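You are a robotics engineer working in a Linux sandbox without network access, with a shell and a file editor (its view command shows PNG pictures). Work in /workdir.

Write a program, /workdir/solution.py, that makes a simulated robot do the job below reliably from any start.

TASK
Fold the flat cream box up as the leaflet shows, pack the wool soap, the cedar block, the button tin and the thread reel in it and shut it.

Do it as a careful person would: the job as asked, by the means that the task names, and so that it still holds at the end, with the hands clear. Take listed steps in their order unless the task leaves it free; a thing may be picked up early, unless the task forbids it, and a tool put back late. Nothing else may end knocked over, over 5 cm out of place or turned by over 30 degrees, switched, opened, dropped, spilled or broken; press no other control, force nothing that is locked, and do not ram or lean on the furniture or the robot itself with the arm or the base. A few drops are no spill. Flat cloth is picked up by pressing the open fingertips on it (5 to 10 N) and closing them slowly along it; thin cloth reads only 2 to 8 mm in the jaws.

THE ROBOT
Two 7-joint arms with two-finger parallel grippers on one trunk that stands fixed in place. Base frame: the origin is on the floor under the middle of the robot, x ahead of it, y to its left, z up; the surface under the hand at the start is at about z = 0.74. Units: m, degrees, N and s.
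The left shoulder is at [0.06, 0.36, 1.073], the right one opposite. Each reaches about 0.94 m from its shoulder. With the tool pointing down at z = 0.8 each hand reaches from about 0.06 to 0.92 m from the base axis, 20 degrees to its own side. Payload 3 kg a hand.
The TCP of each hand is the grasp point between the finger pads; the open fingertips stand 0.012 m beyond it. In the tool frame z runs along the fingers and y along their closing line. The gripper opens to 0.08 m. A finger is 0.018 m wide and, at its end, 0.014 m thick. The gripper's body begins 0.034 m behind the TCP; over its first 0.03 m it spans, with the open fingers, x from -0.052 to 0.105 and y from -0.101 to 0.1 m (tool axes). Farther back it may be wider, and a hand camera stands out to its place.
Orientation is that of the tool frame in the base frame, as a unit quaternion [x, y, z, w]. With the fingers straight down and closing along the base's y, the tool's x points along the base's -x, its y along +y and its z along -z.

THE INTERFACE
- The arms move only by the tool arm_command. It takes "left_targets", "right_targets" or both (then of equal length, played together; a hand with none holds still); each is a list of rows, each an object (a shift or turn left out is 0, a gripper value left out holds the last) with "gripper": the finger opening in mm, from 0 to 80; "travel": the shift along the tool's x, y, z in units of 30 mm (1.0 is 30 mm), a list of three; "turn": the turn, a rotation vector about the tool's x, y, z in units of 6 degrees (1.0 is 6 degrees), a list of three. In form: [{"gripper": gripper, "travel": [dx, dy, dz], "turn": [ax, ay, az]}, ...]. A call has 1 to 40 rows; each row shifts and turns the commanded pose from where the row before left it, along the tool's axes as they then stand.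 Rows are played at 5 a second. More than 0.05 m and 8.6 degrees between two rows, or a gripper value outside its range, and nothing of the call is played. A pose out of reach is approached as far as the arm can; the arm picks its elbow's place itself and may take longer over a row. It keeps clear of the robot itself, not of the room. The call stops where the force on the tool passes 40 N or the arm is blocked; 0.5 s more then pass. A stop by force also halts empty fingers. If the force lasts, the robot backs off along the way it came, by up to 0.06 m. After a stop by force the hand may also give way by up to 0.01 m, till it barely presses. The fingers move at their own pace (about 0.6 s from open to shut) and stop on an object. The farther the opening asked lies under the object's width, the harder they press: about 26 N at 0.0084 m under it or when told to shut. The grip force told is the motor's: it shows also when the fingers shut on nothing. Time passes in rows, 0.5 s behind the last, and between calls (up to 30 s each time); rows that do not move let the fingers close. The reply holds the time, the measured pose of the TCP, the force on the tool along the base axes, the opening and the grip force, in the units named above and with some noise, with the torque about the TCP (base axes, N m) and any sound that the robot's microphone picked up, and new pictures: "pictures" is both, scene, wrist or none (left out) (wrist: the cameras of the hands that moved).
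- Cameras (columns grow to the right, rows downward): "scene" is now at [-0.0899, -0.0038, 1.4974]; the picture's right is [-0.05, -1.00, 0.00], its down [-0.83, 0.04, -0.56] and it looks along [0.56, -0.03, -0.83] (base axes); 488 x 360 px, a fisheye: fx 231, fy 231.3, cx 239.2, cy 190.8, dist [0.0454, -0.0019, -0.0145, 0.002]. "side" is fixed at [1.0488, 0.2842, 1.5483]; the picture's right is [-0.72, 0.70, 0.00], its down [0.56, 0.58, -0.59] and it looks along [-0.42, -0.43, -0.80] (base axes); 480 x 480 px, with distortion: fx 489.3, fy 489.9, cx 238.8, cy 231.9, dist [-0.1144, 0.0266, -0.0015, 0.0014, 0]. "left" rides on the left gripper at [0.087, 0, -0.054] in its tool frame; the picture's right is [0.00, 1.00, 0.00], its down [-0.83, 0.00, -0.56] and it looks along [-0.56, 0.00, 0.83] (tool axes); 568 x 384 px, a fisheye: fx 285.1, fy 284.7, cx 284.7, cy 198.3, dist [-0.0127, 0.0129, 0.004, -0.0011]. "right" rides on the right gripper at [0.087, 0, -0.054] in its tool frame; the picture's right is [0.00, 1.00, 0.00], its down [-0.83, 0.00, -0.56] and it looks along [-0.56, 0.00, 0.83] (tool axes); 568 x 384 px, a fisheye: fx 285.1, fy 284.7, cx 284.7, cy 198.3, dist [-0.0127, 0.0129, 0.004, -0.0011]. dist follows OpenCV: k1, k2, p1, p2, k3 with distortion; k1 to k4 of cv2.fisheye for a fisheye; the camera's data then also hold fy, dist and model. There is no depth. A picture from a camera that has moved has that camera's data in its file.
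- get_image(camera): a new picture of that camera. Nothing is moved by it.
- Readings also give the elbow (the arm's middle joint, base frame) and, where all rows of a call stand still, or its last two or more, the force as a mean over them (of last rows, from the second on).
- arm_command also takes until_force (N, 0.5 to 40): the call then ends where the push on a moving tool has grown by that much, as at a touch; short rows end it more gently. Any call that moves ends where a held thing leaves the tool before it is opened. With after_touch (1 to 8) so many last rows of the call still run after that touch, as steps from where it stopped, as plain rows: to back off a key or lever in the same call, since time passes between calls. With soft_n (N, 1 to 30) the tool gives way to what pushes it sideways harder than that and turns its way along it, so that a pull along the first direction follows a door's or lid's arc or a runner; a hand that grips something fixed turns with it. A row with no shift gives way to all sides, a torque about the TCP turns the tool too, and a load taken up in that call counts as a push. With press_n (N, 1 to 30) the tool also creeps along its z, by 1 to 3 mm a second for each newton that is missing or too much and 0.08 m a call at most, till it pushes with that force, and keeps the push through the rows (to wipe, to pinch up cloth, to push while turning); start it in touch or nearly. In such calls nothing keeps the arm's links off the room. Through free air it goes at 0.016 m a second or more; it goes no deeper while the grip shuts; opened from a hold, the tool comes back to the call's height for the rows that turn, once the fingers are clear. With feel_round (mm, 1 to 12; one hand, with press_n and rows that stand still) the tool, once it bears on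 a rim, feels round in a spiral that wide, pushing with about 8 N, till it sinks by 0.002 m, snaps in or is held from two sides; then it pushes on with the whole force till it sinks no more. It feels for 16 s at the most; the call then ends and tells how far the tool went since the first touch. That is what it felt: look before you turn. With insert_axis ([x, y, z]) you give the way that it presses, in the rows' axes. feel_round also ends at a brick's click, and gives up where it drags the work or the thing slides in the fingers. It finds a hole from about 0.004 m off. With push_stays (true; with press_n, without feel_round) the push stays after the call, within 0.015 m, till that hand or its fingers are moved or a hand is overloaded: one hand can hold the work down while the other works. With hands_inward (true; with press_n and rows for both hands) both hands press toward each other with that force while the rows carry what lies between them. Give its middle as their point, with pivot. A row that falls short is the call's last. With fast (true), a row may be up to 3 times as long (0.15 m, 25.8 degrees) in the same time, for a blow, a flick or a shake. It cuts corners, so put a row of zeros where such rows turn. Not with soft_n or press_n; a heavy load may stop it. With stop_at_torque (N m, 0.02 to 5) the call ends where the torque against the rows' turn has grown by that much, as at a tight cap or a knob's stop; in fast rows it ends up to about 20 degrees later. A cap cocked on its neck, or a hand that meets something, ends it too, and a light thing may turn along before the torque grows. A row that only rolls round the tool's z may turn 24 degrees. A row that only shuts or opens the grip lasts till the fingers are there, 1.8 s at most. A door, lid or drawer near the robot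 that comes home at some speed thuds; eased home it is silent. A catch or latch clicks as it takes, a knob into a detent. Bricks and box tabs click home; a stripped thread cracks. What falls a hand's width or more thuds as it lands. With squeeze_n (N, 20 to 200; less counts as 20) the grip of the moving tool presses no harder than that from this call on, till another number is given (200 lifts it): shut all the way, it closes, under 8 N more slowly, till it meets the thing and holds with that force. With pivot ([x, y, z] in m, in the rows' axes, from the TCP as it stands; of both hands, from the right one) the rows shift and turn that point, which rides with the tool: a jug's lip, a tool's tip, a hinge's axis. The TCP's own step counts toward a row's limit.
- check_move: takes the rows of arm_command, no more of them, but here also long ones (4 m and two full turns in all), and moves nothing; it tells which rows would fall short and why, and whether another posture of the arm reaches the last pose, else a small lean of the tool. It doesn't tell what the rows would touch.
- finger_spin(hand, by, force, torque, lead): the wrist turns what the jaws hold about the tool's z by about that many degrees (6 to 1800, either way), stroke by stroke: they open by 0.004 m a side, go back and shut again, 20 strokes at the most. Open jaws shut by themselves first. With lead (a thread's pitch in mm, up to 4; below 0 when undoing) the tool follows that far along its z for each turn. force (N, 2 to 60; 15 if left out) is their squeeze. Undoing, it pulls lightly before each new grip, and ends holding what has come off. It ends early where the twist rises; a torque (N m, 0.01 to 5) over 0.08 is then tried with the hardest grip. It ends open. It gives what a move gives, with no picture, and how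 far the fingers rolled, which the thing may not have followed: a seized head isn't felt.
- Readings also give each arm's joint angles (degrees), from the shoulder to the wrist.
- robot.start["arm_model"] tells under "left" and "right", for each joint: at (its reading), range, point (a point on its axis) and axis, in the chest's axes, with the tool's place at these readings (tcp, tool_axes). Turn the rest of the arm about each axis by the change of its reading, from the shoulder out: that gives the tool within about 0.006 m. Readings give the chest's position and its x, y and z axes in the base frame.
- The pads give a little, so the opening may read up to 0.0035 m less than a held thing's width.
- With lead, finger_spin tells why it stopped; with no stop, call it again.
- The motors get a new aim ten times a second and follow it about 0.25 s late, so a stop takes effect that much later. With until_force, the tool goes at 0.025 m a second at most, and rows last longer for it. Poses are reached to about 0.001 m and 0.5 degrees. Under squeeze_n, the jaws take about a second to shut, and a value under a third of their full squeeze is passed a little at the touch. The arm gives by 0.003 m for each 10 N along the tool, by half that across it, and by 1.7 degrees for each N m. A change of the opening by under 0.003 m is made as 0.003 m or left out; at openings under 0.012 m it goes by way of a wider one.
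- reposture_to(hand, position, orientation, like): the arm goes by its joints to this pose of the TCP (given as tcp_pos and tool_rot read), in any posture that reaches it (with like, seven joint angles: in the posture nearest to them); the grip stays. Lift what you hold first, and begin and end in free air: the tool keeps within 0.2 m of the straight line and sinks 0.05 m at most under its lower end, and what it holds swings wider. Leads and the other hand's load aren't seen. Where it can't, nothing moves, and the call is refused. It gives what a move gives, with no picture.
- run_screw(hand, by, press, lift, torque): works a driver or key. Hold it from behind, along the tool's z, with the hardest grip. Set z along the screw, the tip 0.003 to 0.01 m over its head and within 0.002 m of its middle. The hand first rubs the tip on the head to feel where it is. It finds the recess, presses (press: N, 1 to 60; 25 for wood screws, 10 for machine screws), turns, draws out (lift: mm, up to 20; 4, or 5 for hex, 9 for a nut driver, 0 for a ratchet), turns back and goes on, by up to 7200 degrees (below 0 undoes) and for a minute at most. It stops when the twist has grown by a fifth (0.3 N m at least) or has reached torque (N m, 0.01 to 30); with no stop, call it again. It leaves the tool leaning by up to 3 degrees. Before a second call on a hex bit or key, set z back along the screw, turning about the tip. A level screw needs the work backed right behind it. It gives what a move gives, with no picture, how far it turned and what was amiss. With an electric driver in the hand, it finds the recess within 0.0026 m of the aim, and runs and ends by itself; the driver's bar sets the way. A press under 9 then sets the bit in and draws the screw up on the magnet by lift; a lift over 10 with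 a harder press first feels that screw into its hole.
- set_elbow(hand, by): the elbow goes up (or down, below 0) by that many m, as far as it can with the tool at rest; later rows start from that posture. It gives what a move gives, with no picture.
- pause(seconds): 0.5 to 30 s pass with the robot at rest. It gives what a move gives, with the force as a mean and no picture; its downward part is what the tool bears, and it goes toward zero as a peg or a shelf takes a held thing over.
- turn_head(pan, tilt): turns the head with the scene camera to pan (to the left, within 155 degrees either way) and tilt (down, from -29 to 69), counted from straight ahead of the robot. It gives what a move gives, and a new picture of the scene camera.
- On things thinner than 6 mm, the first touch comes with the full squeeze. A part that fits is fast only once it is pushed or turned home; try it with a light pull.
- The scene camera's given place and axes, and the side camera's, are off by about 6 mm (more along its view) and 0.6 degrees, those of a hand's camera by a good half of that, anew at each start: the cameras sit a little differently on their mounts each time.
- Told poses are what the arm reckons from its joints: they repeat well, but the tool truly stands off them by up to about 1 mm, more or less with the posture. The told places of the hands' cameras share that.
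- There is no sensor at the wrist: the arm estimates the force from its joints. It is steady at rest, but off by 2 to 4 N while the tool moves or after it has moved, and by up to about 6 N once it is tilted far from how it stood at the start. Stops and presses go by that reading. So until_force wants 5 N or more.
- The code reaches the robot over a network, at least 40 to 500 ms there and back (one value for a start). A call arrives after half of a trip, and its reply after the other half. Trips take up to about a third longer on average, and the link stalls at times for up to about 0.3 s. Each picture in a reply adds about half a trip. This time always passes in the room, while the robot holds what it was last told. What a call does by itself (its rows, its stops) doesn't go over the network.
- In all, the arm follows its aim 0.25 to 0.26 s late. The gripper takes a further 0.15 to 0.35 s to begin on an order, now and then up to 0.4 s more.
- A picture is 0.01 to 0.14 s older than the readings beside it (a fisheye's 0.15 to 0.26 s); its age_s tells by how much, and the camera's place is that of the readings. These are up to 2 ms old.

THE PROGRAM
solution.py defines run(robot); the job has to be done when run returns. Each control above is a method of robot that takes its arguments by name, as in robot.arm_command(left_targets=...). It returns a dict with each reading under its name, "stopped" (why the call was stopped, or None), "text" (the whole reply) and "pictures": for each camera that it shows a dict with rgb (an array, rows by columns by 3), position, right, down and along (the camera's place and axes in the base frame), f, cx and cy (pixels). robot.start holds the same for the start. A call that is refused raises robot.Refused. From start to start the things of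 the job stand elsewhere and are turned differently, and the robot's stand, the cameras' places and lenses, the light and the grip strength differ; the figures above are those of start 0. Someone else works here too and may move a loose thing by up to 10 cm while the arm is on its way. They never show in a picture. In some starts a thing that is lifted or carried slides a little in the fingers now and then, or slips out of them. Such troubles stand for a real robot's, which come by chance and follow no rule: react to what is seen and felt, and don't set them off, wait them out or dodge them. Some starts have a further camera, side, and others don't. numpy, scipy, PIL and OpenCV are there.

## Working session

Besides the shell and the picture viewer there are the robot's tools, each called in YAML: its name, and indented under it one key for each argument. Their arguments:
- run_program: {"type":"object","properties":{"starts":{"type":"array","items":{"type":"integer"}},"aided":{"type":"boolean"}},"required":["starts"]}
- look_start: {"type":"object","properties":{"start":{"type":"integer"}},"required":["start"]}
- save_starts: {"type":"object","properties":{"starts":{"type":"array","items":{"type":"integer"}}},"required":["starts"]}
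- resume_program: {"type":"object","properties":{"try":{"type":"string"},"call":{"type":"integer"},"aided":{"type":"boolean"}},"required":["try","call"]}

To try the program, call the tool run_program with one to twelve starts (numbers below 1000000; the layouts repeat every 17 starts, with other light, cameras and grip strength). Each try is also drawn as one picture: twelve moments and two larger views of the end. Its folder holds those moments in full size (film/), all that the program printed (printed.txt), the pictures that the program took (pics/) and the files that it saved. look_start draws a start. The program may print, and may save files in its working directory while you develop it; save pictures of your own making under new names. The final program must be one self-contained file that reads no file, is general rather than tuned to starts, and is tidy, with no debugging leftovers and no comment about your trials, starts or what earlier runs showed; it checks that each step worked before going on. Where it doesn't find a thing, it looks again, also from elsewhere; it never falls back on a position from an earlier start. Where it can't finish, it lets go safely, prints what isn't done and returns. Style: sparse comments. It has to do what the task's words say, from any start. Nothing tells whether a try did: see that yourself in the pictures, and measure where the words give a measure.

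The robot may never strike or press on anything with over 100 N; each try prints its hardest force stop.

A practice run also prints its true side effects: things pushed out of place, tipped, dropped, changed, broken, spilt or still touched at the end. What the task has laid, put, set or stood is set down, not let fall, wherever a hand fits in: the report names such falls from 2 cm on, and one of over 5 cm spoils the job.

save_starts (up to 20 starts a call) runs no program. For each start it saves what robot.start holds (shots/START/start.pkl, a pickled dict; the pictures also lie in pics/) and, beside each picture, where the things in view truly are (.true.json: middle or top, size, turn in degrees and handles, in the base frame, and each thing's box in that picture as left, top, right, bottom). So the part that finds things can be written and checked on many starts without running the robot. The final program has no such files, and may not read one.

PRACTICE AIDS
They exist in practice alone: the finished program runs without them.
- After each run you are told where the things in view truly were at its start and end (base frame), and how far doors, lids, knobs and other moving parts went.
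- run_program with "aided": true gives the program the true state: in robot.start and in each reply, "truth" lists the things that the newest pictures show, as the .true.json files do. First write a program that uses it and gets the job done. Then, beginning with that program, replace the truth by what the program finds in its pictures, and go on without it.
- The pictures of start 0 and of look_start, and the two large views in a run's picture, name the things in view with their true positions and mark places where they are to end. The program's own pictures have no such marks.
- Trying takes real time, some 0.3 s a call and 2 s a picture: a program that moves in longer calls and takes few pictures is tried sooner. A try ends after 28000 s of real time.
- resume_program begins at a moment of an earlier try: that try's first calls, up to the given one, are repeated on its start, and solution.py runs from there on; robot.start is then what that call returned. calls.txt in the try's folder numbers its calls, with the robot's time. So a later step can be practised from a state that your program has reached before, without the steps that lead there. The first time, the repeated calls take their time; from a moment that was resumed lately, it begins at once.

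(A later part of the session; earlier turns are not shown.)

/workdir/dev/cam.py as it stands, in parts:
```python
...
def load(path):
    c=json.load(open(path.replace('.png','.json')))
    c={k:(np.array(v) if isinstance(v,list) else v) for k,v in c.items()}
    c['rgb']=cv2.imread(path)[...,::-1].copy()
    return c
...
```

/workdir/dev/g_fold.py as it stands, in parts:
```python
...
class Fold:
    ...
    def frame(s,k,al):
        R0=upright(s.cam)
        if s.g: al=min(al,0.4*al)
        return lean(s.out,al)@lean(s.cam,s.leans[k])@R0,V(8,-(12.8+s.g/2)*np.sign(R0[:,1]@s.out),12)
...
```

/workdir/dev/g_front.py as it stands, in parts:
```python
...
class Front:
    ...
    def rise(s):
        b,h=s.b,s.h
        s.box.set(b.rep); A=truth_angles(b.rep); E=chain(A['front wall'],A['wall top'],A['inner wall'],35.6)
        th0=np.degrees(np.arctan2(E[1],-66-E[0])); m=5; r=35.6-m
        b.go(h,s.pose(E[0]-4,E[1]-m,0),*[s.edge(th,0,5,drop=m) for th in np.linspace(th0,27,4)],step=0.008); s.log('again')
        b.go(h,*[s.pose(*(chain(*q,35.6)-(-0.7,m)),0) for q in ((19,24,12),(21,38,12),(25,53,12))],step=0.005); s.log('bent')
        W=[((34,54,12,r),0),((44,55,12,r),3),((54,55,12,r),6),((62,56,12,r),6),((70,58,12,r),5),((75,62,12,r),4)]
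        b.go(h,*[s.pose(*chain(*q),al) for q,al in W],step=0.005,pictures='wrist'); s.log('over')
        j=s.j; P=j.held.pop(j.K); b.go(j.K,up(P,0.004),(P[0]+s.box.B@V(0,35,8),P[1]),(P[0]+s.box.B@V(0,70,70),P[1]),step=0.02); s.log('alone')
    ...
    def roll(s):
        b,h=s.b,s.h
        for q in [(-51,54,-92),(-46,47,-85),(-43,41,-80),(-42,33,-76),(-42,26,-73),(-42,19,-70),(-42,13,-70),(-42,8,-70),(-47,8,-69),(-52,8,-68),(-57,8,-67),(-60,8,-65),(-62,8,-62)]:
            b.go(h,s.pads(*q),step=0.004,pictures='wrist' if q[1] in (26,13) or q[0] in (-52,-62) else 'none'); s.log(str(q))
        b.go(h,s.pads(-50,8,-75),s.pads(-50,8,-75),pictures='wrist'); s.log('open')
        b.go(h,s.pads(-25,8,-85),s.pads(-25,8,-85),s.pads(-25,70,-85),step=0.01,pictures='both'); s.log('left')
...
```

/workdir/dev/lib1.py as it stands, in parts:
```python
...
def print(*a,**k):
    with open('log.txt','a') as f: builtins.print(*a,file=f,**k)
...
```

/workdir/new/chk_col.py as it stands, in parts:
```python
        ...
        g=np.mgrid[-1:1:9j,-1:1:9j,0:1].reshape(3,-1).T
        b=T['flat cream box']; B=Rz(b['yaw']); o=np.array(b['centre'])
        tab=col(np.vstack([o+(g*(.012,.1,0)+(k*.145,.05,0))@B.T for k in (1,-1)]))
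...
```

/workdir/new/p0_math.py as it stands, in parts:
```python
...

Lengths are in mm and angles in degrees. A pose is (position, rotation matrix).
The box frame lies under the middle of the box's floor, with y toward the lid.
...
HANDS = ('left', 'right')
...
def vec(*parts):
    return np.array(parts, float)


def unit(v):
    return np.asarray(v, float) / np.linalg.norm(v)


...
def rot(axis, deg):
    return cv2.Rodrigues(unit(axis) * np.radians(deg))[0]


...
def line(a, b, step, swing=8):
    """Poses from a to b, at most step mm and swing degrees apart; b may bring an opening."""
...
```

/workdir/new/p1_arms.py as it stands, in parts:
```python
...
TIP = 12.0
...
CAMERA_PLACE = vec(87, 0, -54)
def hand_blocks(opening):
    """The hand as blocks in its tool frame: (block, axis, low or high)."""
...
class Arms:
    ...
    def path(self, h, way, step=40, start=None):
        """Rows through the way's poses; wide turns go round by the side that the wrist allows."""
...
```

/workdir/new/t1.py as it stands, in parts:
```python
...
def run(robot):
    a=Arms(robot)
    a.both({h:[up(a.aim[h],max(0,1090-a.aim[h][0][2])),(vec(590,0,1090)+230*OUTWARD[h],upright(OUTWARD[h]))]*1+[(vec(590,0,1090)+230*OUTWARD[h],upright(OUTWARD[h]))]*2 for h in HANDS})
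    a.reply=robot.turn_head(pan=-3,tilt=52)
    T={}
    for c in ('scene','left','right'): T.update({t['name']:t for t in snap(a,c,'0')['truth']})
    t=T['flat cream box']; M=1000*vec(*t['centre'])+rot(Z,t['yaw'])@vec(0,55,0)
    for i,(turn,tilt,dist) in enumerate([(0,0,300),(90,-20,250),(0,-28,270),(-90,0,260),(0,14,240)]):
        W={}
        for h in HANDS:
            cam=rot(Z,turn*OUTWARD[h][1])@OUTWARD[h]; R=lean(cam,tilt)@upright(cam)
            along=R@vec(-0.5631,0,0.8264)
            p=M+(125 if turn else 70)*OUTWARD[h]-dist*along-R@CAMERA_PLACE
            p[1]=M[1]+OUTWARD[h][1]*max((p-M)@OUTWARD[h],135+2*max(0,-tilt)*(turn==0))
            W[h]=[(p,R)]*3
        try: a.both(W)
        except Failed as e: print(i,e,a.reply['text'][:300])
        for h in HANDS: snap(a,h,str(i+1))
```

View /workdir/view/m.png

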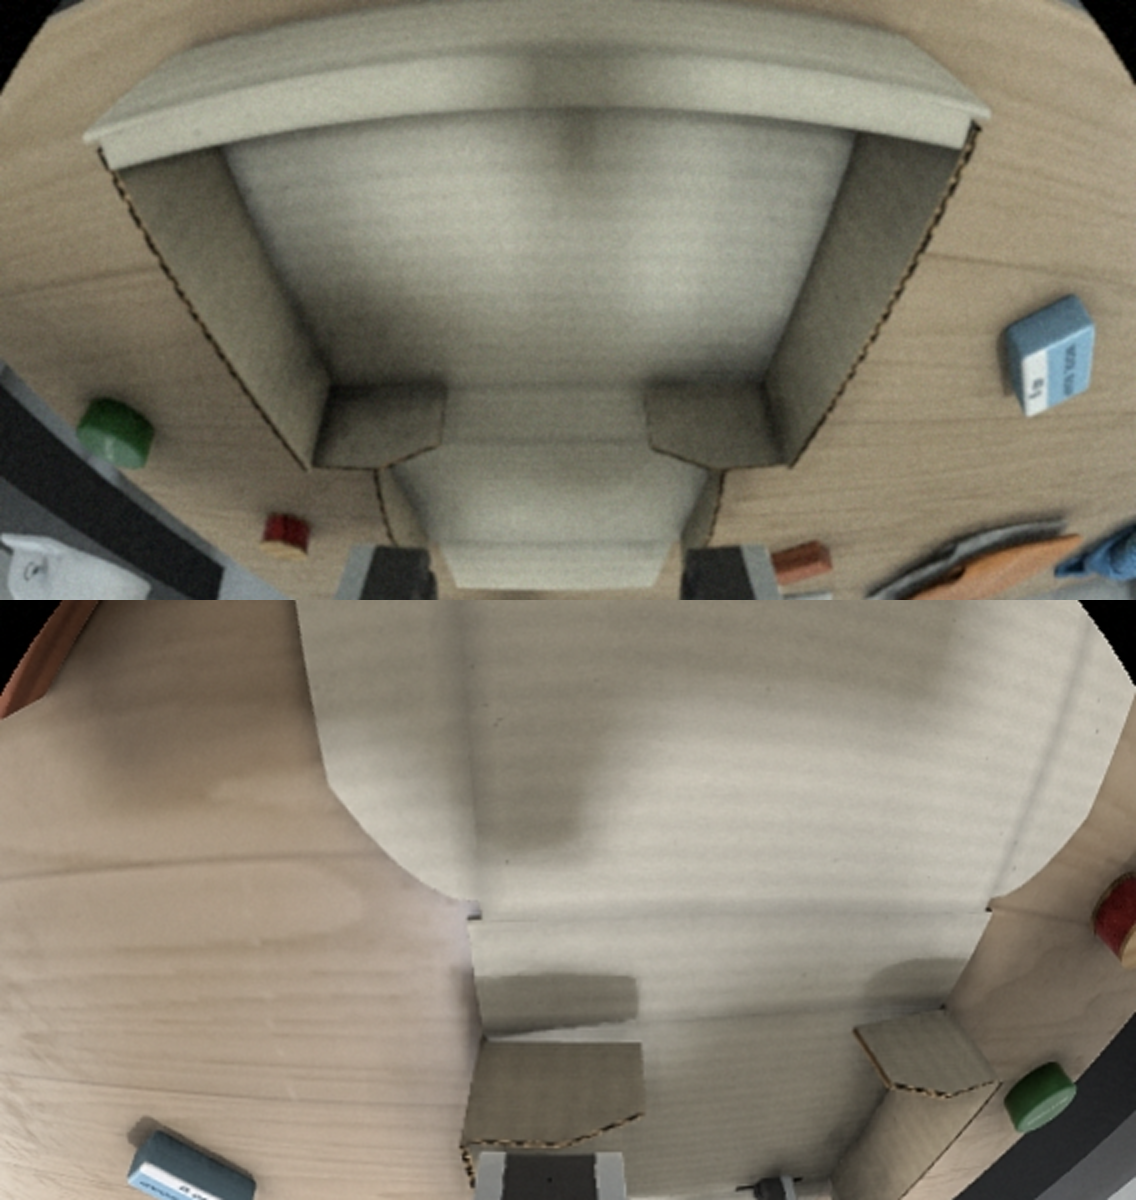

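```bash
cd /workdir/new && cat > p2_model.py <<'E'
# ---------------------------------------------------------------- the box

CARD = 3.0
SIDE_X, SIDE_HEIGHT, EAR_Y = 81.3, 38.2, 63.0
FRONT_Y, FRONT_HEIGHT, RIM_WIDTH, INNER_HEIGHT = -66.0, 39.4, 7.0, 35.6
BACK_Y, BACK_HEIGHT, LID_LENGTH, FLAP_HEIGHT = 66.5, 39.8, 121.0, 33.2
WING_X, WING_HEIGHT = 76.8, 30.2
LID_Y = BACK_Y + BACK_HEIGHT
FLAP_Y = LID_Y + LID_LENGTH
RIM_Y = FRONT_Y - FRONT_HEIGHT
INNER_Y = RIM_Y - RIM_WIDTH
SIDES = {1: 'right', -1: 'left'}


class Panel:
    """A convex piece of the flat blank, hinged to its parent at a distance along out."""

    def __init__(self, name, parent, out, distance, outline):
        self.name, self.parent, self.out = name, parent, out
        self.hinge, self.axis = distance * out + CARD / 2 * Z, np.cross(out, Z)
        corners = np.c_[np.array(outline, float), np.zeros(len(outline))]
        self.corners = corners if np.cross(corners[1] - corners[0], corners[2] - corners[1])[2] > 0 else corners[::-1]
        self.edges = list(zip(self.corners, np.roll(self.corners, -1, 0)))
        self.normals = np.array([unit(np.cross(b - a, Z)) for a, b in self.edges] + [Z, -Z])
        self.limits = np.r_[(self.normals[:-2] * self.corners).sum(1), CARD, 0]

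    def hinged_along(self, a, b):
        return self.parent is not None and max(abs((p - self.hinge) @ self.out) for p in (a, b)) < 0.01


def make_panels():
    def whole(*half):
        return list(half) + [(-x, y) for x, y in half[::-1]]

    panels = [Panel('floor', None, Y, 0, whole((SIDE_X, FRONT_Y), (SIDE_X, BACK_Y))),
              Panel('front wall', 'floor', -Y, -FRONT_Y, whole((80, FRONT_Y), (80, RIM_Y))),
              Panel('rim', 'front wall', -Y, -RIM_Y, whole((80, RIM_Y), (76, INNER_Y))),
              Panel('inner wall', 'rim', -Y, -INNER_Y, whole((76, INNER_Y), (76, INNER_Y - INNER_HEIGHT))),
              Panel('back wall', 'floor', Y, BACK_Y, whole((80, BACK_Y), (80, LID_Y))),
              Panel('lid', 'back wall', Y, LID_Y, whole((WING_X, LID_Y), (WING_X, FLAP_Y))),
              Panel('flap', 'lid', Y, FLAP_Y, whole((72, FLAP_Y), (60, FLAP_Y + FLAP_HEIGHT)))]
    top, tip = SIDE_X + SIDE_HEIGHT, WING_X + WING_HEIGHT
    for s, side in SIDES.items():
        panels.append(Panel(side + ' side', 'floor', s * X, SIDE_X,
                            vec((SIDE_X, -EAR_Y), (top, -EAR_Y), (top, EAR_Y), (SIDE_X, EAR_Y)) * (s, 1)))
        for e, end in ((1, ' back'), (-1, ' front')):
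            panels.append(Panel(side + end + ' ear', side + ' side', e * Y, EAR_Y,
                                vec((84, EAR_Y), (top, EAR_Y), (top, 90), (107, 108), (84, 108)) * (s, e)))
        panels.append(Panel(side + ' wing', 'lid', s * X, WING_X,
                            vec((WING_X, 110), (90, 118), (100, 130), (tip, 145), (tip, 209), (WING_X, 226)) * (s, 1)))
    return panels


PANELS = make_panels()
NAMES = [panel.name for panel in PANELS]


def edge_samples():
    """Rows of point, direction out of the panel, face normal, panel number, and whether it is a crease."""
    rows = []
    for k, panel in enumerate(PANELS[1:], 1):
        for (a, b), out in zip(panel.edges, panel.normals):
            if any(child.parent == panel.name and child.hinged_along(a, b) for child in PANELS):
                continue
            crease = panel.hinged_along(a, b)
            n = int(np.linalg.norm(b - a) / 5)
            for t in (np.arange(n) + 1) / (n + 1):
                point = a + t * (b - a)
                rows.append(np.r_[point + 1.4 * crease * out, out, -Z, k, crease])
                if not crease:
                    rows.append(np.r_[point + CARD * Z, out, Z, k, 0])
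    return np.array(rows)


def carries(parent, name):
    return name is not None and (name == parent or carries(parent, PANELS[NAMES.index(name)].parent))


EDGES = edge_samples()
EDGE_PANEL = EDGES[:, 9].astype(int)
CARRIED = {name: np.array([carries(name, other) for other in NAMES]) for name in NAMES}


class Box:
    """Where the box stands and how far each crease is folded."""

    def __init__(self, origin, yaw, angles=None):
        self.origin, self.yaw = vec(*origin), yaw
        self.angles = dict(angles or dict.fromkeys(NAMES[1:], 0.0))

    def but(self, shift=0, turn=0, angles=()):
        return Box(self.origin + shift, self.yaw + turn, {**self.angles, **dict(angles)})

    @property
    def axes(self):
        return rot(Z, self.yaw)

    def world(self, points):
        return self.origin + np.asarray(points, float) @ self.axes.T

    def local(self, points):
        return (points - self.origin) @ self.axes

    def pose(self, point, R, tool_point=TIP * Z):
        """The tool's pose with a point of it at a place, all given in the box frame."""
        return self.world(point - R @ tool_point), self.axes @ R

    def frames(self):
        frames = {'floor': (self.axes, self.origin)}
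        for panel in PANELS[1:]:
            (R, t), S = frames[panel.parent], rot(panel.axis, self.angles[panel.name])
            frames[panel.name] = R @ S, t + R @ (panel.hinge - S @ panel.hinge)
        return [frames[name] for name in NAMES]

    def solids(self):
        return [(panel.normals @ R.T, panel.limits + panel.normals @ R.T @ t - 0.6)
                for panel, (R, t) in zip(PANELS, self.frames())]

    def edges(self):
        R, t = (np.array(part)[EDGE_PANEL] for part in zip(*self.frames()))
        point, out, face = (np.einsum('nij,nj->ni', R, EDGES[:, k:k + 3]) for k in (0, 3, 6))
        return point + t, out, face


E
cat > p3_eyes.py <<'E'
# ---------------------------------------------------------------- pictures

def hidden(eye, points, solids):
    """Which points lie behind one of the convex solids, each given by its faces' normals and limits."""
    covered = np.zeros(len(points), bool)
    for normals, limits in solids:
        rate, room = (eye - points) @ normals.T, limits - points @ normals.T
        t = room / np.where(np.abs(rate) < 1e-9, 1e-9, rate)
        enter, leave = np.where(rate < 0, t, 0).max(1), np.where(rate < 0, 1, t).min(1)
        covered |= np.maximum(enter, 0) < np.minimum(leave, 1)
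    return covered


class View:
    """A picture with its camera; fix is that camera's mounting error, a shift and a turn in its own axes."""

    def __init__(self, camera, picture, hands, fix):
        self.camera, self.picture, self.fix = camera, picture, fix
        self.told = vec(picture['right'], picture['down'], picture['along'])
        smooth = cv2.GaussianBlur(picture['rgb'].astype(np.float32), (0, 0), 0.7)
        red, green, blue = np.log(smooth + 6).transpose(2, 0, 1)
        self.tones = np.dstack([(red + 2 * green + blue) / 4, red - green, blue - green]).astype(np.float32)
        self.lit = cv2.erode((cv2.blur(smooth.max(2), (3, 3)) > 5).astype(np.float32), np.ones((7, 7)), borderValue=0)
        self.hands = []
        for p, R, opening in hands:
            blocks = hand_blocks(opening)
            for block in blocks[:-2] if np.linalg.norm(p + R @ CAMERA_PLACE - self.eye) < 20 else blocks:
                normals = np.vstack([R.T, -R.T])
                self.hands.append((normals, np.r_[block[:, 1], -block[:, 0]] + normals @ p + 3))

    @property
    def eye(self):
        return 1000 * vec(*self.picture['position']) + self.fix[:3] @ self.told

    def project(self, points):
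        c, k = self.picture, self.picture['dist']
        axes = cv2.Rodrigues(np.radians(self.fix[3:]))[0].T @ self.told
        x, y, z = np.moveaxis((points - self.eye) @ axes.T, -1, 0)
        r = np.hypot(x, y) + 1e-9
        t = np.arctan2(r, z)
        scale = t * (1 + np.polyval(np.r_[k[3::-1], 0], np.minimum(t, 1.5) ** 2)) / r
        return np.stack([c['cx'] + c['f'] * x * scale, c['cy'] + c['fy'] * y * scale], -1)

    def read(self, pixels, image=None):
        image = self.tones if image is None else image
        flat = pixels.reshape(-1, 2).astype(np.float32)
        grid = np.vstack([flat, np.zeros((1024 - len(flat) % 1024, 2), np.float32)]).reshape(-1, 1024, 2)
        values = cv2.remap(image, grid, None, cv2.INTER_LINEAR)
        return values.reshape((-1,) + image.shape[2:])[:len(flat)].reshape(pixels.shape[:-1] + image.shape[2:])

    def sees(self, points, solids=()):
        return (self.read(self.project(points), self.lit) > 0.9) & ~hidden(self.eye, points, self.hands + list(solids))

    def slopes(self, pixels, normals, reach):
        """Changes of tone per pixel along each normal, every half pixel out to reach."""
        along = np.arange(-reach - 0.5, reach + 0.6, 0.5)[:, None, None] * normals[:, None, None]
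        across = vec(-2, -1, 0, 1, 2)[:, None] * (normals[:, ::-1] * (1, -1))[:, None, None]
        tones = self.read(pixels[:, None, None] + along + across).mean(2)
        return tones[:, 2:] - tones[:, :-2]


class Outline:
    """The box's edges that a view should show, and how strongly it shows an edge near each."""

    def __init__(self, view, box, reach, solids=(), only=None):
        points, out, face = box.edges()
        toward = view.eye - points
        distance = np.linalg.norm(toward, axis=1)
        face_on, cut_on = (face * toward).sum(1) / distance, (out * toward).sum(1) / distance
        cut_width = CARD * cut_on * view.picture['f'] / distance
        crease = EDGES[:, 10] > 0
        folded = vec(0, *[box.angles[name] for name in NAMES[1:]])[EDGE_PANEL] > 40
        on_face = face_on > 0.08
        raised = points[:, 2] > box.origin[2] + 5
        keep = np.where(crease, folded & (on_face | (cut_on > 0.08)), on_face | (cut_width > 1.5) & raised)
        keep &= True if only is None else only[EDGE_PANEL]
        keep[keep] = view.sees(points[keep], box.solids() + list(solids))
        self.points, self.panel = points[keep], EDGE_PANEL[keep]
        out, face, on_face, cut_width, crease = (part[keep] for part in (out, face, on_face, cut_width, crease))

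        pixels = view.project(self.points)
        J = np.stack([view.project(self.points + axis) - pixels for axis in (X, Y, Z)], 2)
        normals = np.einsum('nij,nj->ni', J, np.cross(out, face))[:, ::-1] * (1, -1)
        away = np.einsum('nij,nj->ni', J, np.where(on_face[:, None], out, face))
        normals *= (np.sign((normals * away).sum(1)) / (np.linalg.norm(normals, axis=1) + 1e-9))[:, None]
        self.gradient = np.einsum('ni,nij->nj', normals, J)

        light, red, blue = np.moveaxis(view.slopes(pixels, normals, reach), -1, 0)
        darker = np.where(crease, 0, np.where(on_face, 1 * (cut_width > 0.7), -1))[:, None]
        light = np.where(darker == 0, 0.7 * light, np.maximum(-darker * light, 0))
        warmer = np.maximum(red - 0.5 * blue, 0) * (darker >= 0)
        self.strength = np.hypot(light, 2.2 * warmer)
        self.offsets = np.arange(-reach, reach + 0.1, 0.5)

    def nearest(self, spread):
        """Offset in pixels and weight of the likeliest edge at each point."""
        s, rows = self.strength, np.arange(len(self.strength))
        peaks = (s[:, 1:-1] >= s[:, :-2]) & (s[:, 1:-1] > s[:, 2:])
        rating = peaks * np.tanh(s[:, 1:-1] / 0.12) * np.exp(-0.5 * (self.offsets[1:-1] / spread) ** 2)
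        k = rating.argmax(1) + 1
        before, top, after = s[rows, k - 1], s[rows, k], s[rows, k + 1]
        offset = self.offsets[k] + 0.25 * (after - before) / np.maximum(2 * top - before - after, 1e-6)
        return offset, top ** 4 / (top ** 4 + 0.045 ** 4) * (rating.max(1) > 0)

    def agreement(self, spread=1.2):
        offset, weight = self.nearest(spread)
        return weight * np.exp(-0.5 * (offset / spread) ** 2)


def fit_box(views, box, doubt, spreads=(5, 4, 3, 2, 1.5, 1, 1), solids=()):
    """Fits the box to the views' edges; doubt names what may change, and by about how much."""
    keys = list(doubt)
    sigma, moved = vec(*doubt.values()), np.zeros(len(keys))
    for spread in spreads:
        A, b = np.diag(sigma ** -2), -moved / sigma ** 2
        frames = dict(zip(NAMES, box.frames()))
        for view in views:
            outline = Outline(view, box, int(2 * spread) + 1, solids)
            P, columns = outline.points, []
            for key in keys:
                if key in NAMES:
                    (R, t), panel = frames[key], PANELS[NAMES.index(key)]
                    motion = np.radians(np.cross(R @ panel.axis, P - t - R @ panel.hinge)) * CARRIED[key][outline.panel, None]
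                elif key == 'yaw':
                    motion = np.radians(np.cross(Z, P - box.origin))
                elif key in ('x', 'y', 'z'):
                    motion = np.eye(3)['xyz'.index(key)]
                else:
                    axis = -view.told[key[1] % 3] * (key[0] == view.camera)
                    motion = axis if key[1] < 3 else np.radians(np.cross(axis, P - view.eye))
                columns.append((outline.gradient * motion).sum(1))
            J = np.array(columns).T
            offset, weight = outline.nearest(spread)
            weight = 0.5 * weight / (1 + (offset / (0.8 * spread)) ** 2) ** 2 / spread
            A, b = A + J.T @ (weight[:, None] * J), b + J.T @ (weight * offset)
        step = np.linalg.solve(A, b)
        moved += step
        change = dict(zip(keys, step))
        box = box.but(vec(*[change.get(k, 0) for k in 'xyz']), change.get('yaw', 0),
                      {name: box.angles[name] + change[name] for name in keys if name in NAMES})
        for camera, fix in {view.camera: view.fix for view in views}.items():
            fix += [change.get((camera, k), 0) for k in range(6)]
    return box


E
cat > vt.py <<'E'
import pickle,glob,sys,os,time,json
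for f in ('p0_math','p1_arms','p2_model','p3_eyes','p4_find'):
    if os.path.exists(f'/workdir/new/{f}.py'): exec(open(f'/workdir/new/{f}.py').read())
np.set_printoptions(precision=2,suppress=True,linewidth=200)
def loadviews(run,pat,fixes):
    out=[];T={}
    for f in sorted(glob.glob(f'/workdir/runs/{run}/v_{pat}.pkl')):
        d=pickle.load(open(f,'rb')); v=View(d['cam'],d['pic'],list(d['hands'].values()),fixes.setdefault(d['cam'],np.zeros(6))); v.tag=os.path.basename(f)[2:-4]; out.append(v)
        T.update({t['name']:t for t in d['truth'] or []})
    return out,T
def truebox(T):
    t=T['flat cream box']; b=Box(np.r_[1000*vec(*t['centre'][:2]),740.2],t['yaw'])
    for n,t in T.items():
        n=n[15:].replace('lid ','').replace('wall top','rim')
        if 'now' in t and n in b.angles: b.angles[n]=t['now']
    return b
def draw(v,box,sc=2):
    im=cv2.resize(v.picture['rgb'][...,::-1],None,fx=sc,fy=sc,interpolation=cv2.INTER_CUBIC); o=Outline(v,box,3)
    for p,a in zip(v.project(o.points),o.agreement()): cv2.circle(im,tuple(((p+0.5)*sc*16-8).round().astype(int)),16,(0,int(255*a),int(255*(1-a))),-1,cv2.LINE_AA,4)
    return im
E
cat > c1.py <<'E'
exec(open('/workdir/new/vt.py').read())
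for run in sys.argv[1:]:
    fx={}; V,T=loadviews(run,'*t',fx); b0=truebox(T); t=time.time()
    doubt={'x':20,'y':20,'z':3,'yaw':5,**{(h,k):(4,4,6,.4,.4,.4)[k] for h in HANDS for k in range(6)}}
    b=fit_box(V,b0,doubt,(8,6,5,4,3,2,1.5,1,1,1))
    print(run,b.origin-b0.origin,round(b.yaw-b0.yaw,2),fx,round(time.time()-t,1),np.array([Outline(v,b,3).agreement().mean() for v in V]))
    xs,ys=np.meshgrid(np.arange(0,130,0.25),np.arange(-160,270,0.25),indexing='ij'); acc=0;W=0
    for v in V:
      for s in (1,-1):
        P=b.world(np.stack([s*xs,ys,0*xs+3],-1)); uv=v.project(P).astype(np.float32)
        w=cv2.resize(v.sees(P[::8,::8].reshape(-1,3)).reshape(P[::8,::8].shape[:2]).astype(np.float32),xs.shape[::-1])/np.linalg.norm(P-v.eye,axis=2)**4
        acc=acc+w[...,None]*cv2.remap(v.picture['rgb'],uv,None,cv2.INTER_CUBIC); W=W+w
    im=(acc/W[...,None])[...,::-1]; im=np.clip((im-125)*2+125,0,255).astype(np.uint8).copy()
    for p in PANELS:
        for c in p.corners: cv2.circle(im,(int((c[1]+160)*4),int(c[0]*4)),2,(0,0,255),-1)
    for y in range(-160,270,20): cv2.putText(im,str(y),((y+160)*4,515),0,0.35,(255,0,0)); cv2.line(im,((y+160)*4,500),((y+160)*4,520),(255,0,0))
    cv2.imwrite('/workdir/view/m.png',im); np.save('/tmp/ortho_'+run+'.npy',acc/W[...,None])
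E
python3 c1.py 083_start0 083_start9
```

```text
083_start0 [0.66 1.37 1.12] 0.15 {'left': array([ 2.46,  1.21, -3.7 , -0.03,  0.36,  0.28]), 'right': array([ 2.94,  0.08, -6.79, -0.14,  0.31,  0.15])} 0.6 [0.75 0.75 0.8  0.8  0.67 0.75 0.62 0.74 0.78 0.74 0.78 0.79]
083_start9 [1.65 0.98 1.49] 0.35 {'left': array([-0.8 , -1.45,  0.99, -0.1 , -0.36,  0.25]), 'right': array([ 0.58, -1.35, -6.58, -0.09,  0.33, -0.02])} 0.6 [0.84 0.74 0.8  0.81 0.74 0.72 0.68 0.83 0.75 0.78 0.78 0.79]
```

View /workdir/view/m.png

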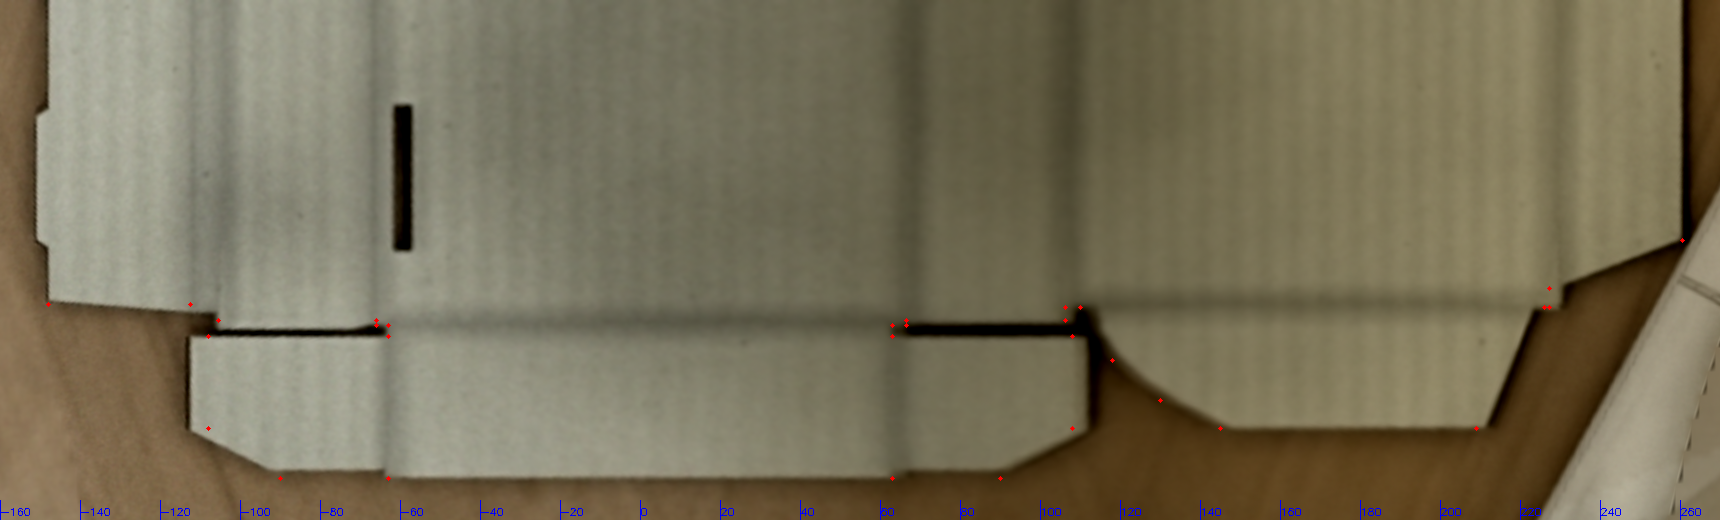

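```bash
cd /workdir/new && python3 - <<'E'
s=open('p2_model.py').read()
a=s.index("    panels = [Panel('floor'"); b=s.index("    return panels")
s=s[:a]+'''    panels = [Panel('floor', None, Y, 0, whole((SIDE_X, FRONT_Y), (SIDE_X, BACK_Y))),
              Panel('front wall', 'floor', -Y, -FRONT_Y, whole((82.3, FRONT_Y), (82.3, RIM_Y))),
              Panel('rim', 'front wall', -Y, -RIM_Y, whole((78.3, RIM_Y), (78.3, INNER_Y))),
              Panel('inner wall', 'rim', -Y, -INNER_Y, whole((78.3, INNER_Y), (75, INNER_Y - INNER_HEIGHT))),
              Panel('back wall', 'floor', Y, BACK_Y, whole((81, BACK_Y), (81, LID_Y))),
              Panel('lid', 'back wall', Y, LID_Y, whole((WING_X, LID_Y), (WING_X, FLAP_Y))),
              Panel('flap', 'lid', Y, FLAP_Y, whole((72.5, FLAP_Y), (60, FLAP_Y + FLAP_HEIGHT)))]
    top, tip = SIDE_X + SIDE_HEIGHT, WING_X + WING_HEIGHT
    for s, side in SIDES.items():
        panels.append(Panel('%s tab' % side, 'inner wall', -Y, INNER_HEIGHT - INNER_Y,
                            vec((26.5, -148), (28.5, -151), (60, -151), (62, -148)) * (s, 1)))
        panels.append(Panel(side + ' side', 'floor', s * X, SIDE_X,
                            vec((SIDE_X, -EAR_Y), (top, -EAR_Y), (top, EAR_Y), (SIDE_X, EAR_Y)) * (s, 1)))
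        for e, end in ((1, ' back'), (-1, ' front')):
            panels.append(Panel(side + end + ' ear', side + ' side', e * Y, EAR_Y,
                                vec((84, EAR_Y), (117.5, EAR_Y), (117.5, 92.3), (107.5, 112.2), (84, 112.2)) * (s, e)))
        panels.append(Panel(side + ' wing', 'lid', s * X, WING_X,
                            vec((WING_X, 113.5), (90, 119), (100, 131), (tip, 147.5), (tip, 212), (WING_X, 223.5)) * (s, 1)))
'''+s[b:]
s=s.replace('''            if any(child.parent == panel.name and child.hinged_along(a, b) for child in PANELS):
                continue
''','').replace('''                point = a + t * (b - a)
''','''                point = a + t * (b - a)
                if any(child.parent == panel.name and child.joins(point) for child in PANELS):
                    continue
''').replace("crease = panel.hinged_along(a, b)","crease = panel.joins((a + b) / 2)").replace('''    def hinged_along(self, a, b):
        return self.parent is not None and max(abs((p - self.hinge) @ self.out) for p in (a, b)) < 0.01
''','''    def joins(self, point):
        return abs((point - self.hinge) @ self.out) < 0.01 and (self.normals @ point < self.limits + 1).all()
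''')
open('p2_model.py','w').write(s)
s=open('t1.py').read()
s=s.replace("[(0,0,300),(90,-20,250),(0,-28,270),(-90,0,260),(0,14,240)]","[(90,-22,250),(-90,0,260),(-90,-22,230),(0,14,240),(0,-8,280)]").replace("135+2*max(0,-tilt)*(turn==0)","135+3*max(0,-tilt)*(turn==0)")
open('t1.py','w').write(s)
E
./mk p0_math.py p1_arms.py t1.py; python3 c1.py 083_start0 083_start9
```

```text
083_start0 [0.6  1.39 0.73] 0.15 {'left': array([ 2.25,  0.96, -3.62, -0.06,  0.38,  0.3 ]), 'right': array([ 2.63, -0.43, -6.79, -0.23,  0.38,  0.17])} 0.7 [0.8  0.81 0.92 0.9  0.81 0.88 0.93 0.89 0.9  0.84 0.93 0.91]
083_start9 [1.66 1.06 1.14] 0.36 {'left': array([-0.69, -1.5 ,  0.94, -0.1 , -0.4 ,  0.23]), 'right': array([ 0.17, -1.91, -6.3 , -0.15,  0.41,  0.  ])} 0.7 [0.88 0.8  0.94 0.9  0.88 0.87 0.94 0.91 0.91 0.84 0.95 0.89]
```

run_program:
  starts: [4,15,11]
  aided: true

```text
start 4: the program ran to its end; ended at 25 s after 20 calls; force stops 0; side effects: none; picture: runs/084_start4/film.png
truly, at the start (base frame, m): flat cream box middle [0.627, 0.084, 0.741], turned -8.0 degrees; wool soap middle [0.792, -0.119, 0.749], turned 122.0 degrees; flat cream box inside top [0.628, 0.086, 0.743], turned -8.0 degrees; cedar block middle [0.829, 0.187, 0.749], turned -78.0 degrees; button tin middle [0.454, 0.202, 0.749], turned -39.0 degrees; thread reel middle [0.449, 0.06, 0.75], turned -165.0 degrees; flat cream box lid flap middle [0.663, 0.325, 0.741], turned to -0.0 degrees (shut 90.0, open 0.0); flat cream box left lid wing middle [0.562, 0.265, 0.741], turned to 0.0 degrees (shut 90.0, open 0.0); flat cream box lid middle [0.652, 0.249, 0.741], turned to -0.0 degrees (shut 90.0, open 0.0); flat cream box left back ear middle [0.54, 0.183, 0.741],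 turned to 0.0 degrees (shut 90.0, open 0.0); flat cream box right lid wing middle [0.743, 0.238, 0.741], turned to 0.0 degrees (shut 90.0, open 0.0); flat cream box back wall middle [0.64, 0.169, 0.741], turned to -0.0 degrees (shut 90.0, open 0.0); flat cream box inner wall middle [0.608, -0.046, 0.741], turned to 0.0 degrees (shut 90.0, open 0.0); box leaflet middle [0.708, -0.378, 0.873], turned 167.0 degrees; flat cream box wall top middle [0.611, -0.024, 0.741], turned to 0.0 degrees (shut 90.0, open 0.0); flat cream box front wall middle [0.615, -0.001, 0.741], turned to -0.0 degrees (shut 90.0, open 0.0)
truly, at the end (base frame, m): flat cream box middle [0.627, 0.084, 0.741], turned -8.0 degrees; wool soap middle [0.792, -0.119, 0.749], turned 122.0 degrees; flat cream box inside top [0.628, 0.086, 0.743], turned -8.0 degrees; cedar block middle [0.829, 0.187, 0.749], turned -78.0 degrees; button tin middle [0.454, 0.202, 0.749], turned -39.0 degrees; thread reel middle [0.449, 0.06, 0.75], turned -165.0 degrees; flat cream box wall top middle [0.611, -0.024, 0.741], turned to 0.0 degrees (shut 90.0, open 0.0); flat cream box front wall middle [0.615, -0.001, 0.741], turned to -0.0 degrees (shut 90.0, open 0.0); flat cream box lid flap middle [0.663, 0.325, 0.741], turned to -0.0 degrees (shut 90.0, open 0.0); flat cream box inner wall middle [0.608, -0.046, 0.741], turned to 0.0 degrees (shut 90.0, open 0.0); flat cream box lid middle [0.652, 0.249, 0.741], turned to -0.0 degrees (shut 90.0, open 0.0); flat cream box left lid wing middle [0.562, 0.265, 0.741], turned to 0.0 degrees (shut 90.0, open 0.0); flat cream box right front ear middle [0.714, -0.018, 0.741], turned to -0.0 degrees (shut 90.0, open 0.0); flat cream box right lid wing middle [0.743,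 0.238, 0.741], turned to 0.0 degrees (shut 90.0, open 0.0); flat cream box left front ear middle [0.515, 0.012, 0.741], turned to 0.0 degrees (shut 90.0, open 0.0); flat cream box back wall middle [0.64, 0.169, 0.741], turned to -0.0 degrees (shut 90.0, open 0.0)
truly, parts that move: flat cream box lid flap turns from 90 (shut) to 0 (open) degrees: -0 at the start, -0 to -0 on the way, -0 at the end; flat cream box left lid wing turns from 90 (shut) to 0 (open) degrees: 0 at the start, 0 to 0 on the way, 0 at the end; flat cream box lid turns from 90 (shut) to 0 (open) degrees: -0 at the start, -0 to -0 on the way, -0 at the end; flat cream box left back ear turns from 90 (shut) to 0 (open) degrees: 0 at the start, 0 to 0 on the way, 0 at the end; flat cream box right lid wing turns from 90 (shut) to 0 (open) degrees: 0 at the start, 0 to 0 on the way, 0 at the end; flat cream box back wall turns from 90 (shut) to 0 (open) degrees: -0 at the start, -0 to -0 on the way, -0 at the end; flat cream box inner wall turns from 90 (shut) to 0 (open) degrees: 0 at the start, 0 to 0 on the way, 0 at the end; flat cream box wall top turns from 90 (shut) to 0 (open) degrees: 0 at the start, 0 to 0 on the way, 0 at the end

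start 15: the program ran to its end; ended at 23 s after 20 calls; force stops 0; side effects: none; picture: runs/084_start15/film.png
truly, at the start (base frame, m): flat cream box middle [0.684, 0.075, 0.741], turned 160.0 degrees; wool soap middle [0.853, -0.043, 0.749], turned 25.0 degrees; flat cream box inside top [0.683, 0.074, 0.743], turned 160.0 degrees; cedar block middle [0.878, 0.155, 0.749], turned -126.0 degrees; button tin middle [0.482, 0.121, 0.749], turned -70.0 degrees; thread reel middle [0.478, -0.025, 0.75], turned 47.0 degrees; box leaflet middle [0.641, -0.35, 0.873], turned 168.0 degrees; flat cream box lid flap middle [0.601, -0.154, 0.741], turned to 0.0 degrees (shut 90.0, open 0.0); flat cream box lid middle [0.627, -0.082, 0.741], turned to -0.0 degrees (shut 90.0, open 0.0); flat cream box left lid wing middle [0.712, -0.115, 0.741], turned to 0.0 degrees (shut 90.0, open 0.0); flat cream box right lid wing middle [0.54, -0.053, 0.741], turned to 0.0 degrees (shut 90.0, open 0.0); flat cream box back wall middle [0.655, -0.006, 0.741], turned to -0.0 degrees (shut 90.0, open 0.0); flat cream box left back ear middle [0.75, -0.039, 0.741], turned to 0.0 degrees (shut 90.0, open 0.0); flat cream box right back ear middle [0.56, 0.029, 0.741], turned to 0.0 degrees (shut 90.0, open 0.0); flat cream box right front ear middle [0.619, 0.192, 0.741], turned to -0.0 degrees (shut 90.0, open 0.0); flat cream box left side middle [0.779, 0.041, 0.741], turned to 0.0 degrees (shut 90.0, open 0.0)
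truly, at the end (base frame, m): flat cream box middle [0.684, 0.075, 0.741], turned 160.0 degrees; wool soap middle [0.853, -0.043, 0.749], turned 25.0 degrees; flat cream box inside top [0.683, 0.074, 0.743], turned 160.0 degrees; cedar block middle [0.878, 0.155, 0.749], turned -126.0 degrees; button tin middle [0.482, 0.121, 0.749], turned -70.0 degrees; thread reel middle [0.478, -0.025, 0.75], turned 47.0 degrees; flat cream box right front ear middle [0.619, 0.192, 0.741], turned to -0.0 degrees (shut 90.0, open 0.0); flat cream box left lid wing middle [0.712, -0.115, 0.741], turned to 0.0 degrees (shut 90.0, open 0.0); flat cream box front wall middle [0.713, 0.156, 0.741], turned to -0.0 degrees (shut 90.0, open 0.0); flat cream box wall top middle [0.721, 0.178, 0.741], turned to -0.0 degrees (shut 90.0, open 0.0); flat cream box lid middle [0.627, -0.082, 0.741], turned to -0.0 degrees (shut 90.0, open 0.0); flat cream box lid flap middle [0.601, -0.154, 0.741], turned to 0.0 degrees (shut 90.0, open 0.0); flat cream box inner wall middle [0.729, 0.199, 0.741], turned to 0.0 degrees (shut 90.0, open 0.0); flat cream box right side middle [0.589, 0.11, 0.741], turned to 0.0 degrees (shut 90.0, open 0.0); flat cream box left back ear middle [0.75, -0.039, 0.741], turned to 0.0 degrees (shut 90.0, open 0.0); flat cream box back wall middle [0.655, -0.006, 0.741], turned to -0.0 degrees (shut 90.0, open 0.0)
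truly, parts that move: flat cream box lid flap turns from 90 (shut) to 0 (open) degrees: 0 at the start, 0 to 0 on the way, 0 at the end; flat cream box lid turns from 90 (shut) to 0 (open) degrees: -0 at the start, -0 to -0 on the way, -0 at the end; flat cream box left lid wing turns from 90 (shut) to 0 (open) degrees: 0 at the start, 0 to 0 on the way, 0 at the end; flat cream box right lid wing turns from 90 (shut) to 0 (open) degrees: 0 at the start, 0 to 0 on the way, 0 at the end; flat cream box back wall turns from 90 (shut) to 0 (open) degrees: -0 at the start, -0 to -0 on the way, -0 at the end; flat cream box left back ear turns from 90 (shut) to 0 (open) degrees: 0 at the start, 0 to 0 on the way, 0 at the end; flat cream box right back ear turns from 90 (shut) to 0 (open) degrees: 0 at the start, 0 to 0 on the way, 0 at the end; flat cream box right front ear turns from 90 (shut) to 0 (open) degrees: -0 at the start, -0 to -0 on the way, -0 at the end

start 11: the program ran to its end; ended at 26 s after 20 calls; force stops 0; side effects: none; picture: runs/084_start11/film.png
truly, at the start (base frame, m): flat cream box middle [0.568, -0.014, 0.741], turned -156.0 degrees; wool soap middle [0.827, -0.049, 0.749], turned -120.0 degrees; flat cream box inside top [0.569, -0.016, 0.743], turned -156.0 degrees; cedar block middle [0.77, 0.067, 0.749], turned -134.0 degrees; button tin middle [0.406, -0.089, 0.749], turned -109.0 degrees; thread reel middle [0.355, -0.213, 0.75], turned -114.0 degrees; flat cream box right lid wing middle [0.552, -0.207, 0.741], turned to 0.0 degrees (shut 90.0, open 0.0); flat cream box right back ear middle [0.51, -0.133, 0.741], turned to 0.0 degrees (shut 90.0, open 0.0); box leaflet middle [0.56, -0.425,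 0.873], turned 179.0 degrees; flat cream box lid middle [0.635, -0.168, 0.741], turned to -0.0 degrees (shut 90.0, open 0.0); flat cream box back wall middle [0.603, -0.093, 0.741], turned to -0.0 degrees (shut 90.0, open 0.0); flat cream box right side middle [0.475, -0.055, 0.741], turned to 0.0 degrees (shut 90.0, open 0.0); flat cream box lid flap middle [0.666, -0.238, 0.741], turned to 0.0 degrees (shut 90.0, open 0.0); flat cream box left front ear middle [0.626, 0.106, 0.741], turned to -0.0 degrees (shut 90.0, open 0.0); flat cream box inner wall middle [0.515, 0.106, 0.741], turned to 0.0 degrees (shut 90.0, open 0.0); flat cream box wall top middle [0.524, 0.086, 0.741], turned to -0.0 degrees (shut 90.0, open 0.0)
truly, at the end (base frame, m): flat cream box middle [0.568, -0.014, 0.741], turned -156.0 degrees; wool soap middle [0.827, -0.049, 0.749], turned -120.0 degrees; flat cream box inside top [0.569, -0.016, 0.743], turned -156.0 degrees; cedar block middle [0.77, 0.067, 0.749], turned -134.0 degrees; button tin middle [0.406, -0.089, 0.749], turned -109.0 degrees; thread reel middle [0.355, -0.213, 0.75], turned -114.0 degrees; flat cream box right lid wing middle [0.552, -0.207, 0.741], turned to 0.0 degrees (shut 90.0, open 0.0); flat cream box left front ear middle [0.626, 0.106, 0.741], turned to -0.0 degrees (shut 90.0, open 0.0); flat cream box front wall middle [0.534, 0.065, 0.741], turned to -0.0 degrees (shut 90.0, open 0.0); flat cream box wall top middle [0.524, 0.086, 0.741], turned to -0.0 degrees (shut 90.0, open 0.0); flat cream box lid middle [0.635, -0.168, 0.741], turned to -0.0 degrees (shut 90.0, open 0.0); flat cream box lid flap middle [0.666, -0.238, 0.741], turned to 0.0 degrees (shut 90.0, open 0.0); flat cream box inner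 wall middle [0.515, 0.106, 0.741], turned to 0.0 degrees (shut 90.0, open 0.0); flat cream box left side middle [0.661, 0.026, 0.741], turned to 0.0 degrees (shut 90.0, open 0.0); flat cream box right back ear middle [0.51, -0.133, 0.741], turned to 0.0 degrees (shut 90.0, open 0.0); box leaflet middle [0.56, -0.425, 0.873], turned 179.0 degrees
truly, parts that move: flat cream box right lid wing turns from 90 (shut) to 0 (open) degrees: 0 at the start, 0 to 0 on the way, 0 at the end; flat cream box right back ear turns from 90 (shut) to 0 (open) degrees: 0 at the start, 0 to 0 on the way, 0 at the end; flat cream box lid turns from 90 (shut) to 0 (open) degrees: -0 at the start, -0 to -0 on the way, -0 at the end; flat cream box back wall turns from 90 (shut) to 0 (open) degrees: -0 at the start, -0 to -0 on the way, -0 at the end; flat cream box right side turns from 90 (shut) to 0 (open) degrees: 0 at the start, 0 to 0 on the way, 0 at the end; flat cream box lid flap turns from 90 (shut) to 0 (open) degrees: 0 at the start, 0 to 0 on the way, 0 at the end; flat cream box left front ear turns from 90 (shut) to 0 (open) degrees: -0 at the start, -0 to -0 on the way, -0 at the end; flat cream box inner wall turns from 90 (shut) to 0 (open) degrees: 0 at the start, 0 to 0 on the way, 0 at the end
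```

```bash
cd /workdir/new; cat ../runs/084*/printed.txt; python3 c1.py 084_start4 084_start15 084_start11
```

```text
084_start4 [ 0.43 -1.31  0.3 ] -0.37 {'left': array([-0.46,  3.49, -2.78, -0.11,  0.27, -0.24]), 'right': array([ 2.74, -1.1 ,  9.05,  0.22,  0.31, -0.11])} 0.7 [0.89 0.79 0.84 0.94 0.91 0.9  0.91 0.92 0.92 0.94 0.93 0.93]
084_start15 [-0.09  2.2  -0.45] 0.29 {'left': array([-0.54, -0.72,  6.41,  0.04,  0.23,  0.01]), 'right': array([ 3.53, -3.38,  4.99,  0.35,  0.37, -0.36])} 0.7 [0.93 0.78 0.74 0.9  0.92 0.89 0.88 0.85 0.95 0.86 0.93 0.88]
084_start11 [-0.33  0.91  0.75] -0.6 {'left': array([-2.29, -1.68, -3.68, -0.17,  0.3 , -0.18]), 'right': array([-0.94, -1.59,  4.64, -0.03, -0.06, -0.08])} 0.7 [0.79 0.79 0.84 0.85 0.86 0.85 0.84 0.87 0.9  0.82 0.9  0.86]
```

```bash
cd /workdir; python3 - <<'E'
import json,glob,numpy as np,collections
np.set_printoptions(precision=2,suppress=True,linewidth=200)
D=collections.defaultdict(list)
for s in range(17):
    T={}
    for f in glob.glob(f'shots/{s}/pics/*.true.json'):
        for t in json.load(open(f))['things']: T[t['name']]=t
    b=T['flat cream box']; o=np.array(b['centre'])
    far=[T[n]['centre'] for n in ('flat cream box lid flap','flat cream box lid') if n in T][0]
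    d=np.array(far)-o; a=np.arctan2(d[1],d[0])-np.pi/2
    B=np.array([[np.cos(a),-np.sin(a),0],[np.sin(a),np.cos(a),0],[0,0,1]])
    for n,t in T.items():
        if 'cream' in n:
            for k in ('centre','pivot','top','handles'):
                if k in t: D[n[15:],k].append(((np.array(t[k]).reshape(-1,3)[0]-o)@B)[:2]*1000)
last=None
for (n,k),v in sorted(D.items()):
    print(('\n'+n if n!=last else ''),k[:3],np.mean(v,0),len(v),end=' '); last=n
E
```

```text
 cen [0. 0.] 17 
back wall cen [-0.1  86.23] 13  piv [ 0.2  66.63] 13 
front wall cen [  0.23 -86.19] 7  piv [  0.14 -66.71] 7 
inner wall cen [   0.05 -131.62] 16  han [  -0.01 -142.71] 16  piv [   0.01 -112.39] 16 
inside top [0.03 1.74] 17 
left back ear cen [-100.78   85.49] 5  han [-92.52 101.77] 5  piv [-101.61   63.39] 5 
left front ear cen [-100.94  -87.41] 7  han [ -92.84 -105.6 ] 7  piv [-101.57  -63.07] 7 
left lid wing cen [-91.41 169.83] 14  han [-99.97 178.32] 14  piv [-76.94 167.29] 14 
left side cen [-101.18   -0.14] 3  piv [-81.49  -0.27] 3 
lid cen [  0.04 167.34] 16  piv [ -0.01 105.64] 16 
lid flap cen [  0.   243.87] 17  han [  0.02 251.6 ] 17  piv [  0.11 228.53] 17 
right back ear cen [100.63  85.46] 11  han [ 96.78 101.53] 11  piv [101.64  63.09] 11 
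right front ear cen [101.05 -87.49] 11  han [  96.71 -105.57] 11  piv [101.69 -63.28] 11 
right lid wing cen [ 91.43 169.78] 15  han [ 99.92 178.24] 15  piv [ 76.88 167.34] 15 
right side cen [101.28  -0.04] 7  piv [81.34  0.01] 7 
wall top cen [  -0.1  -109.23] 15  piv [  -0.03 -105.48] 15 
```

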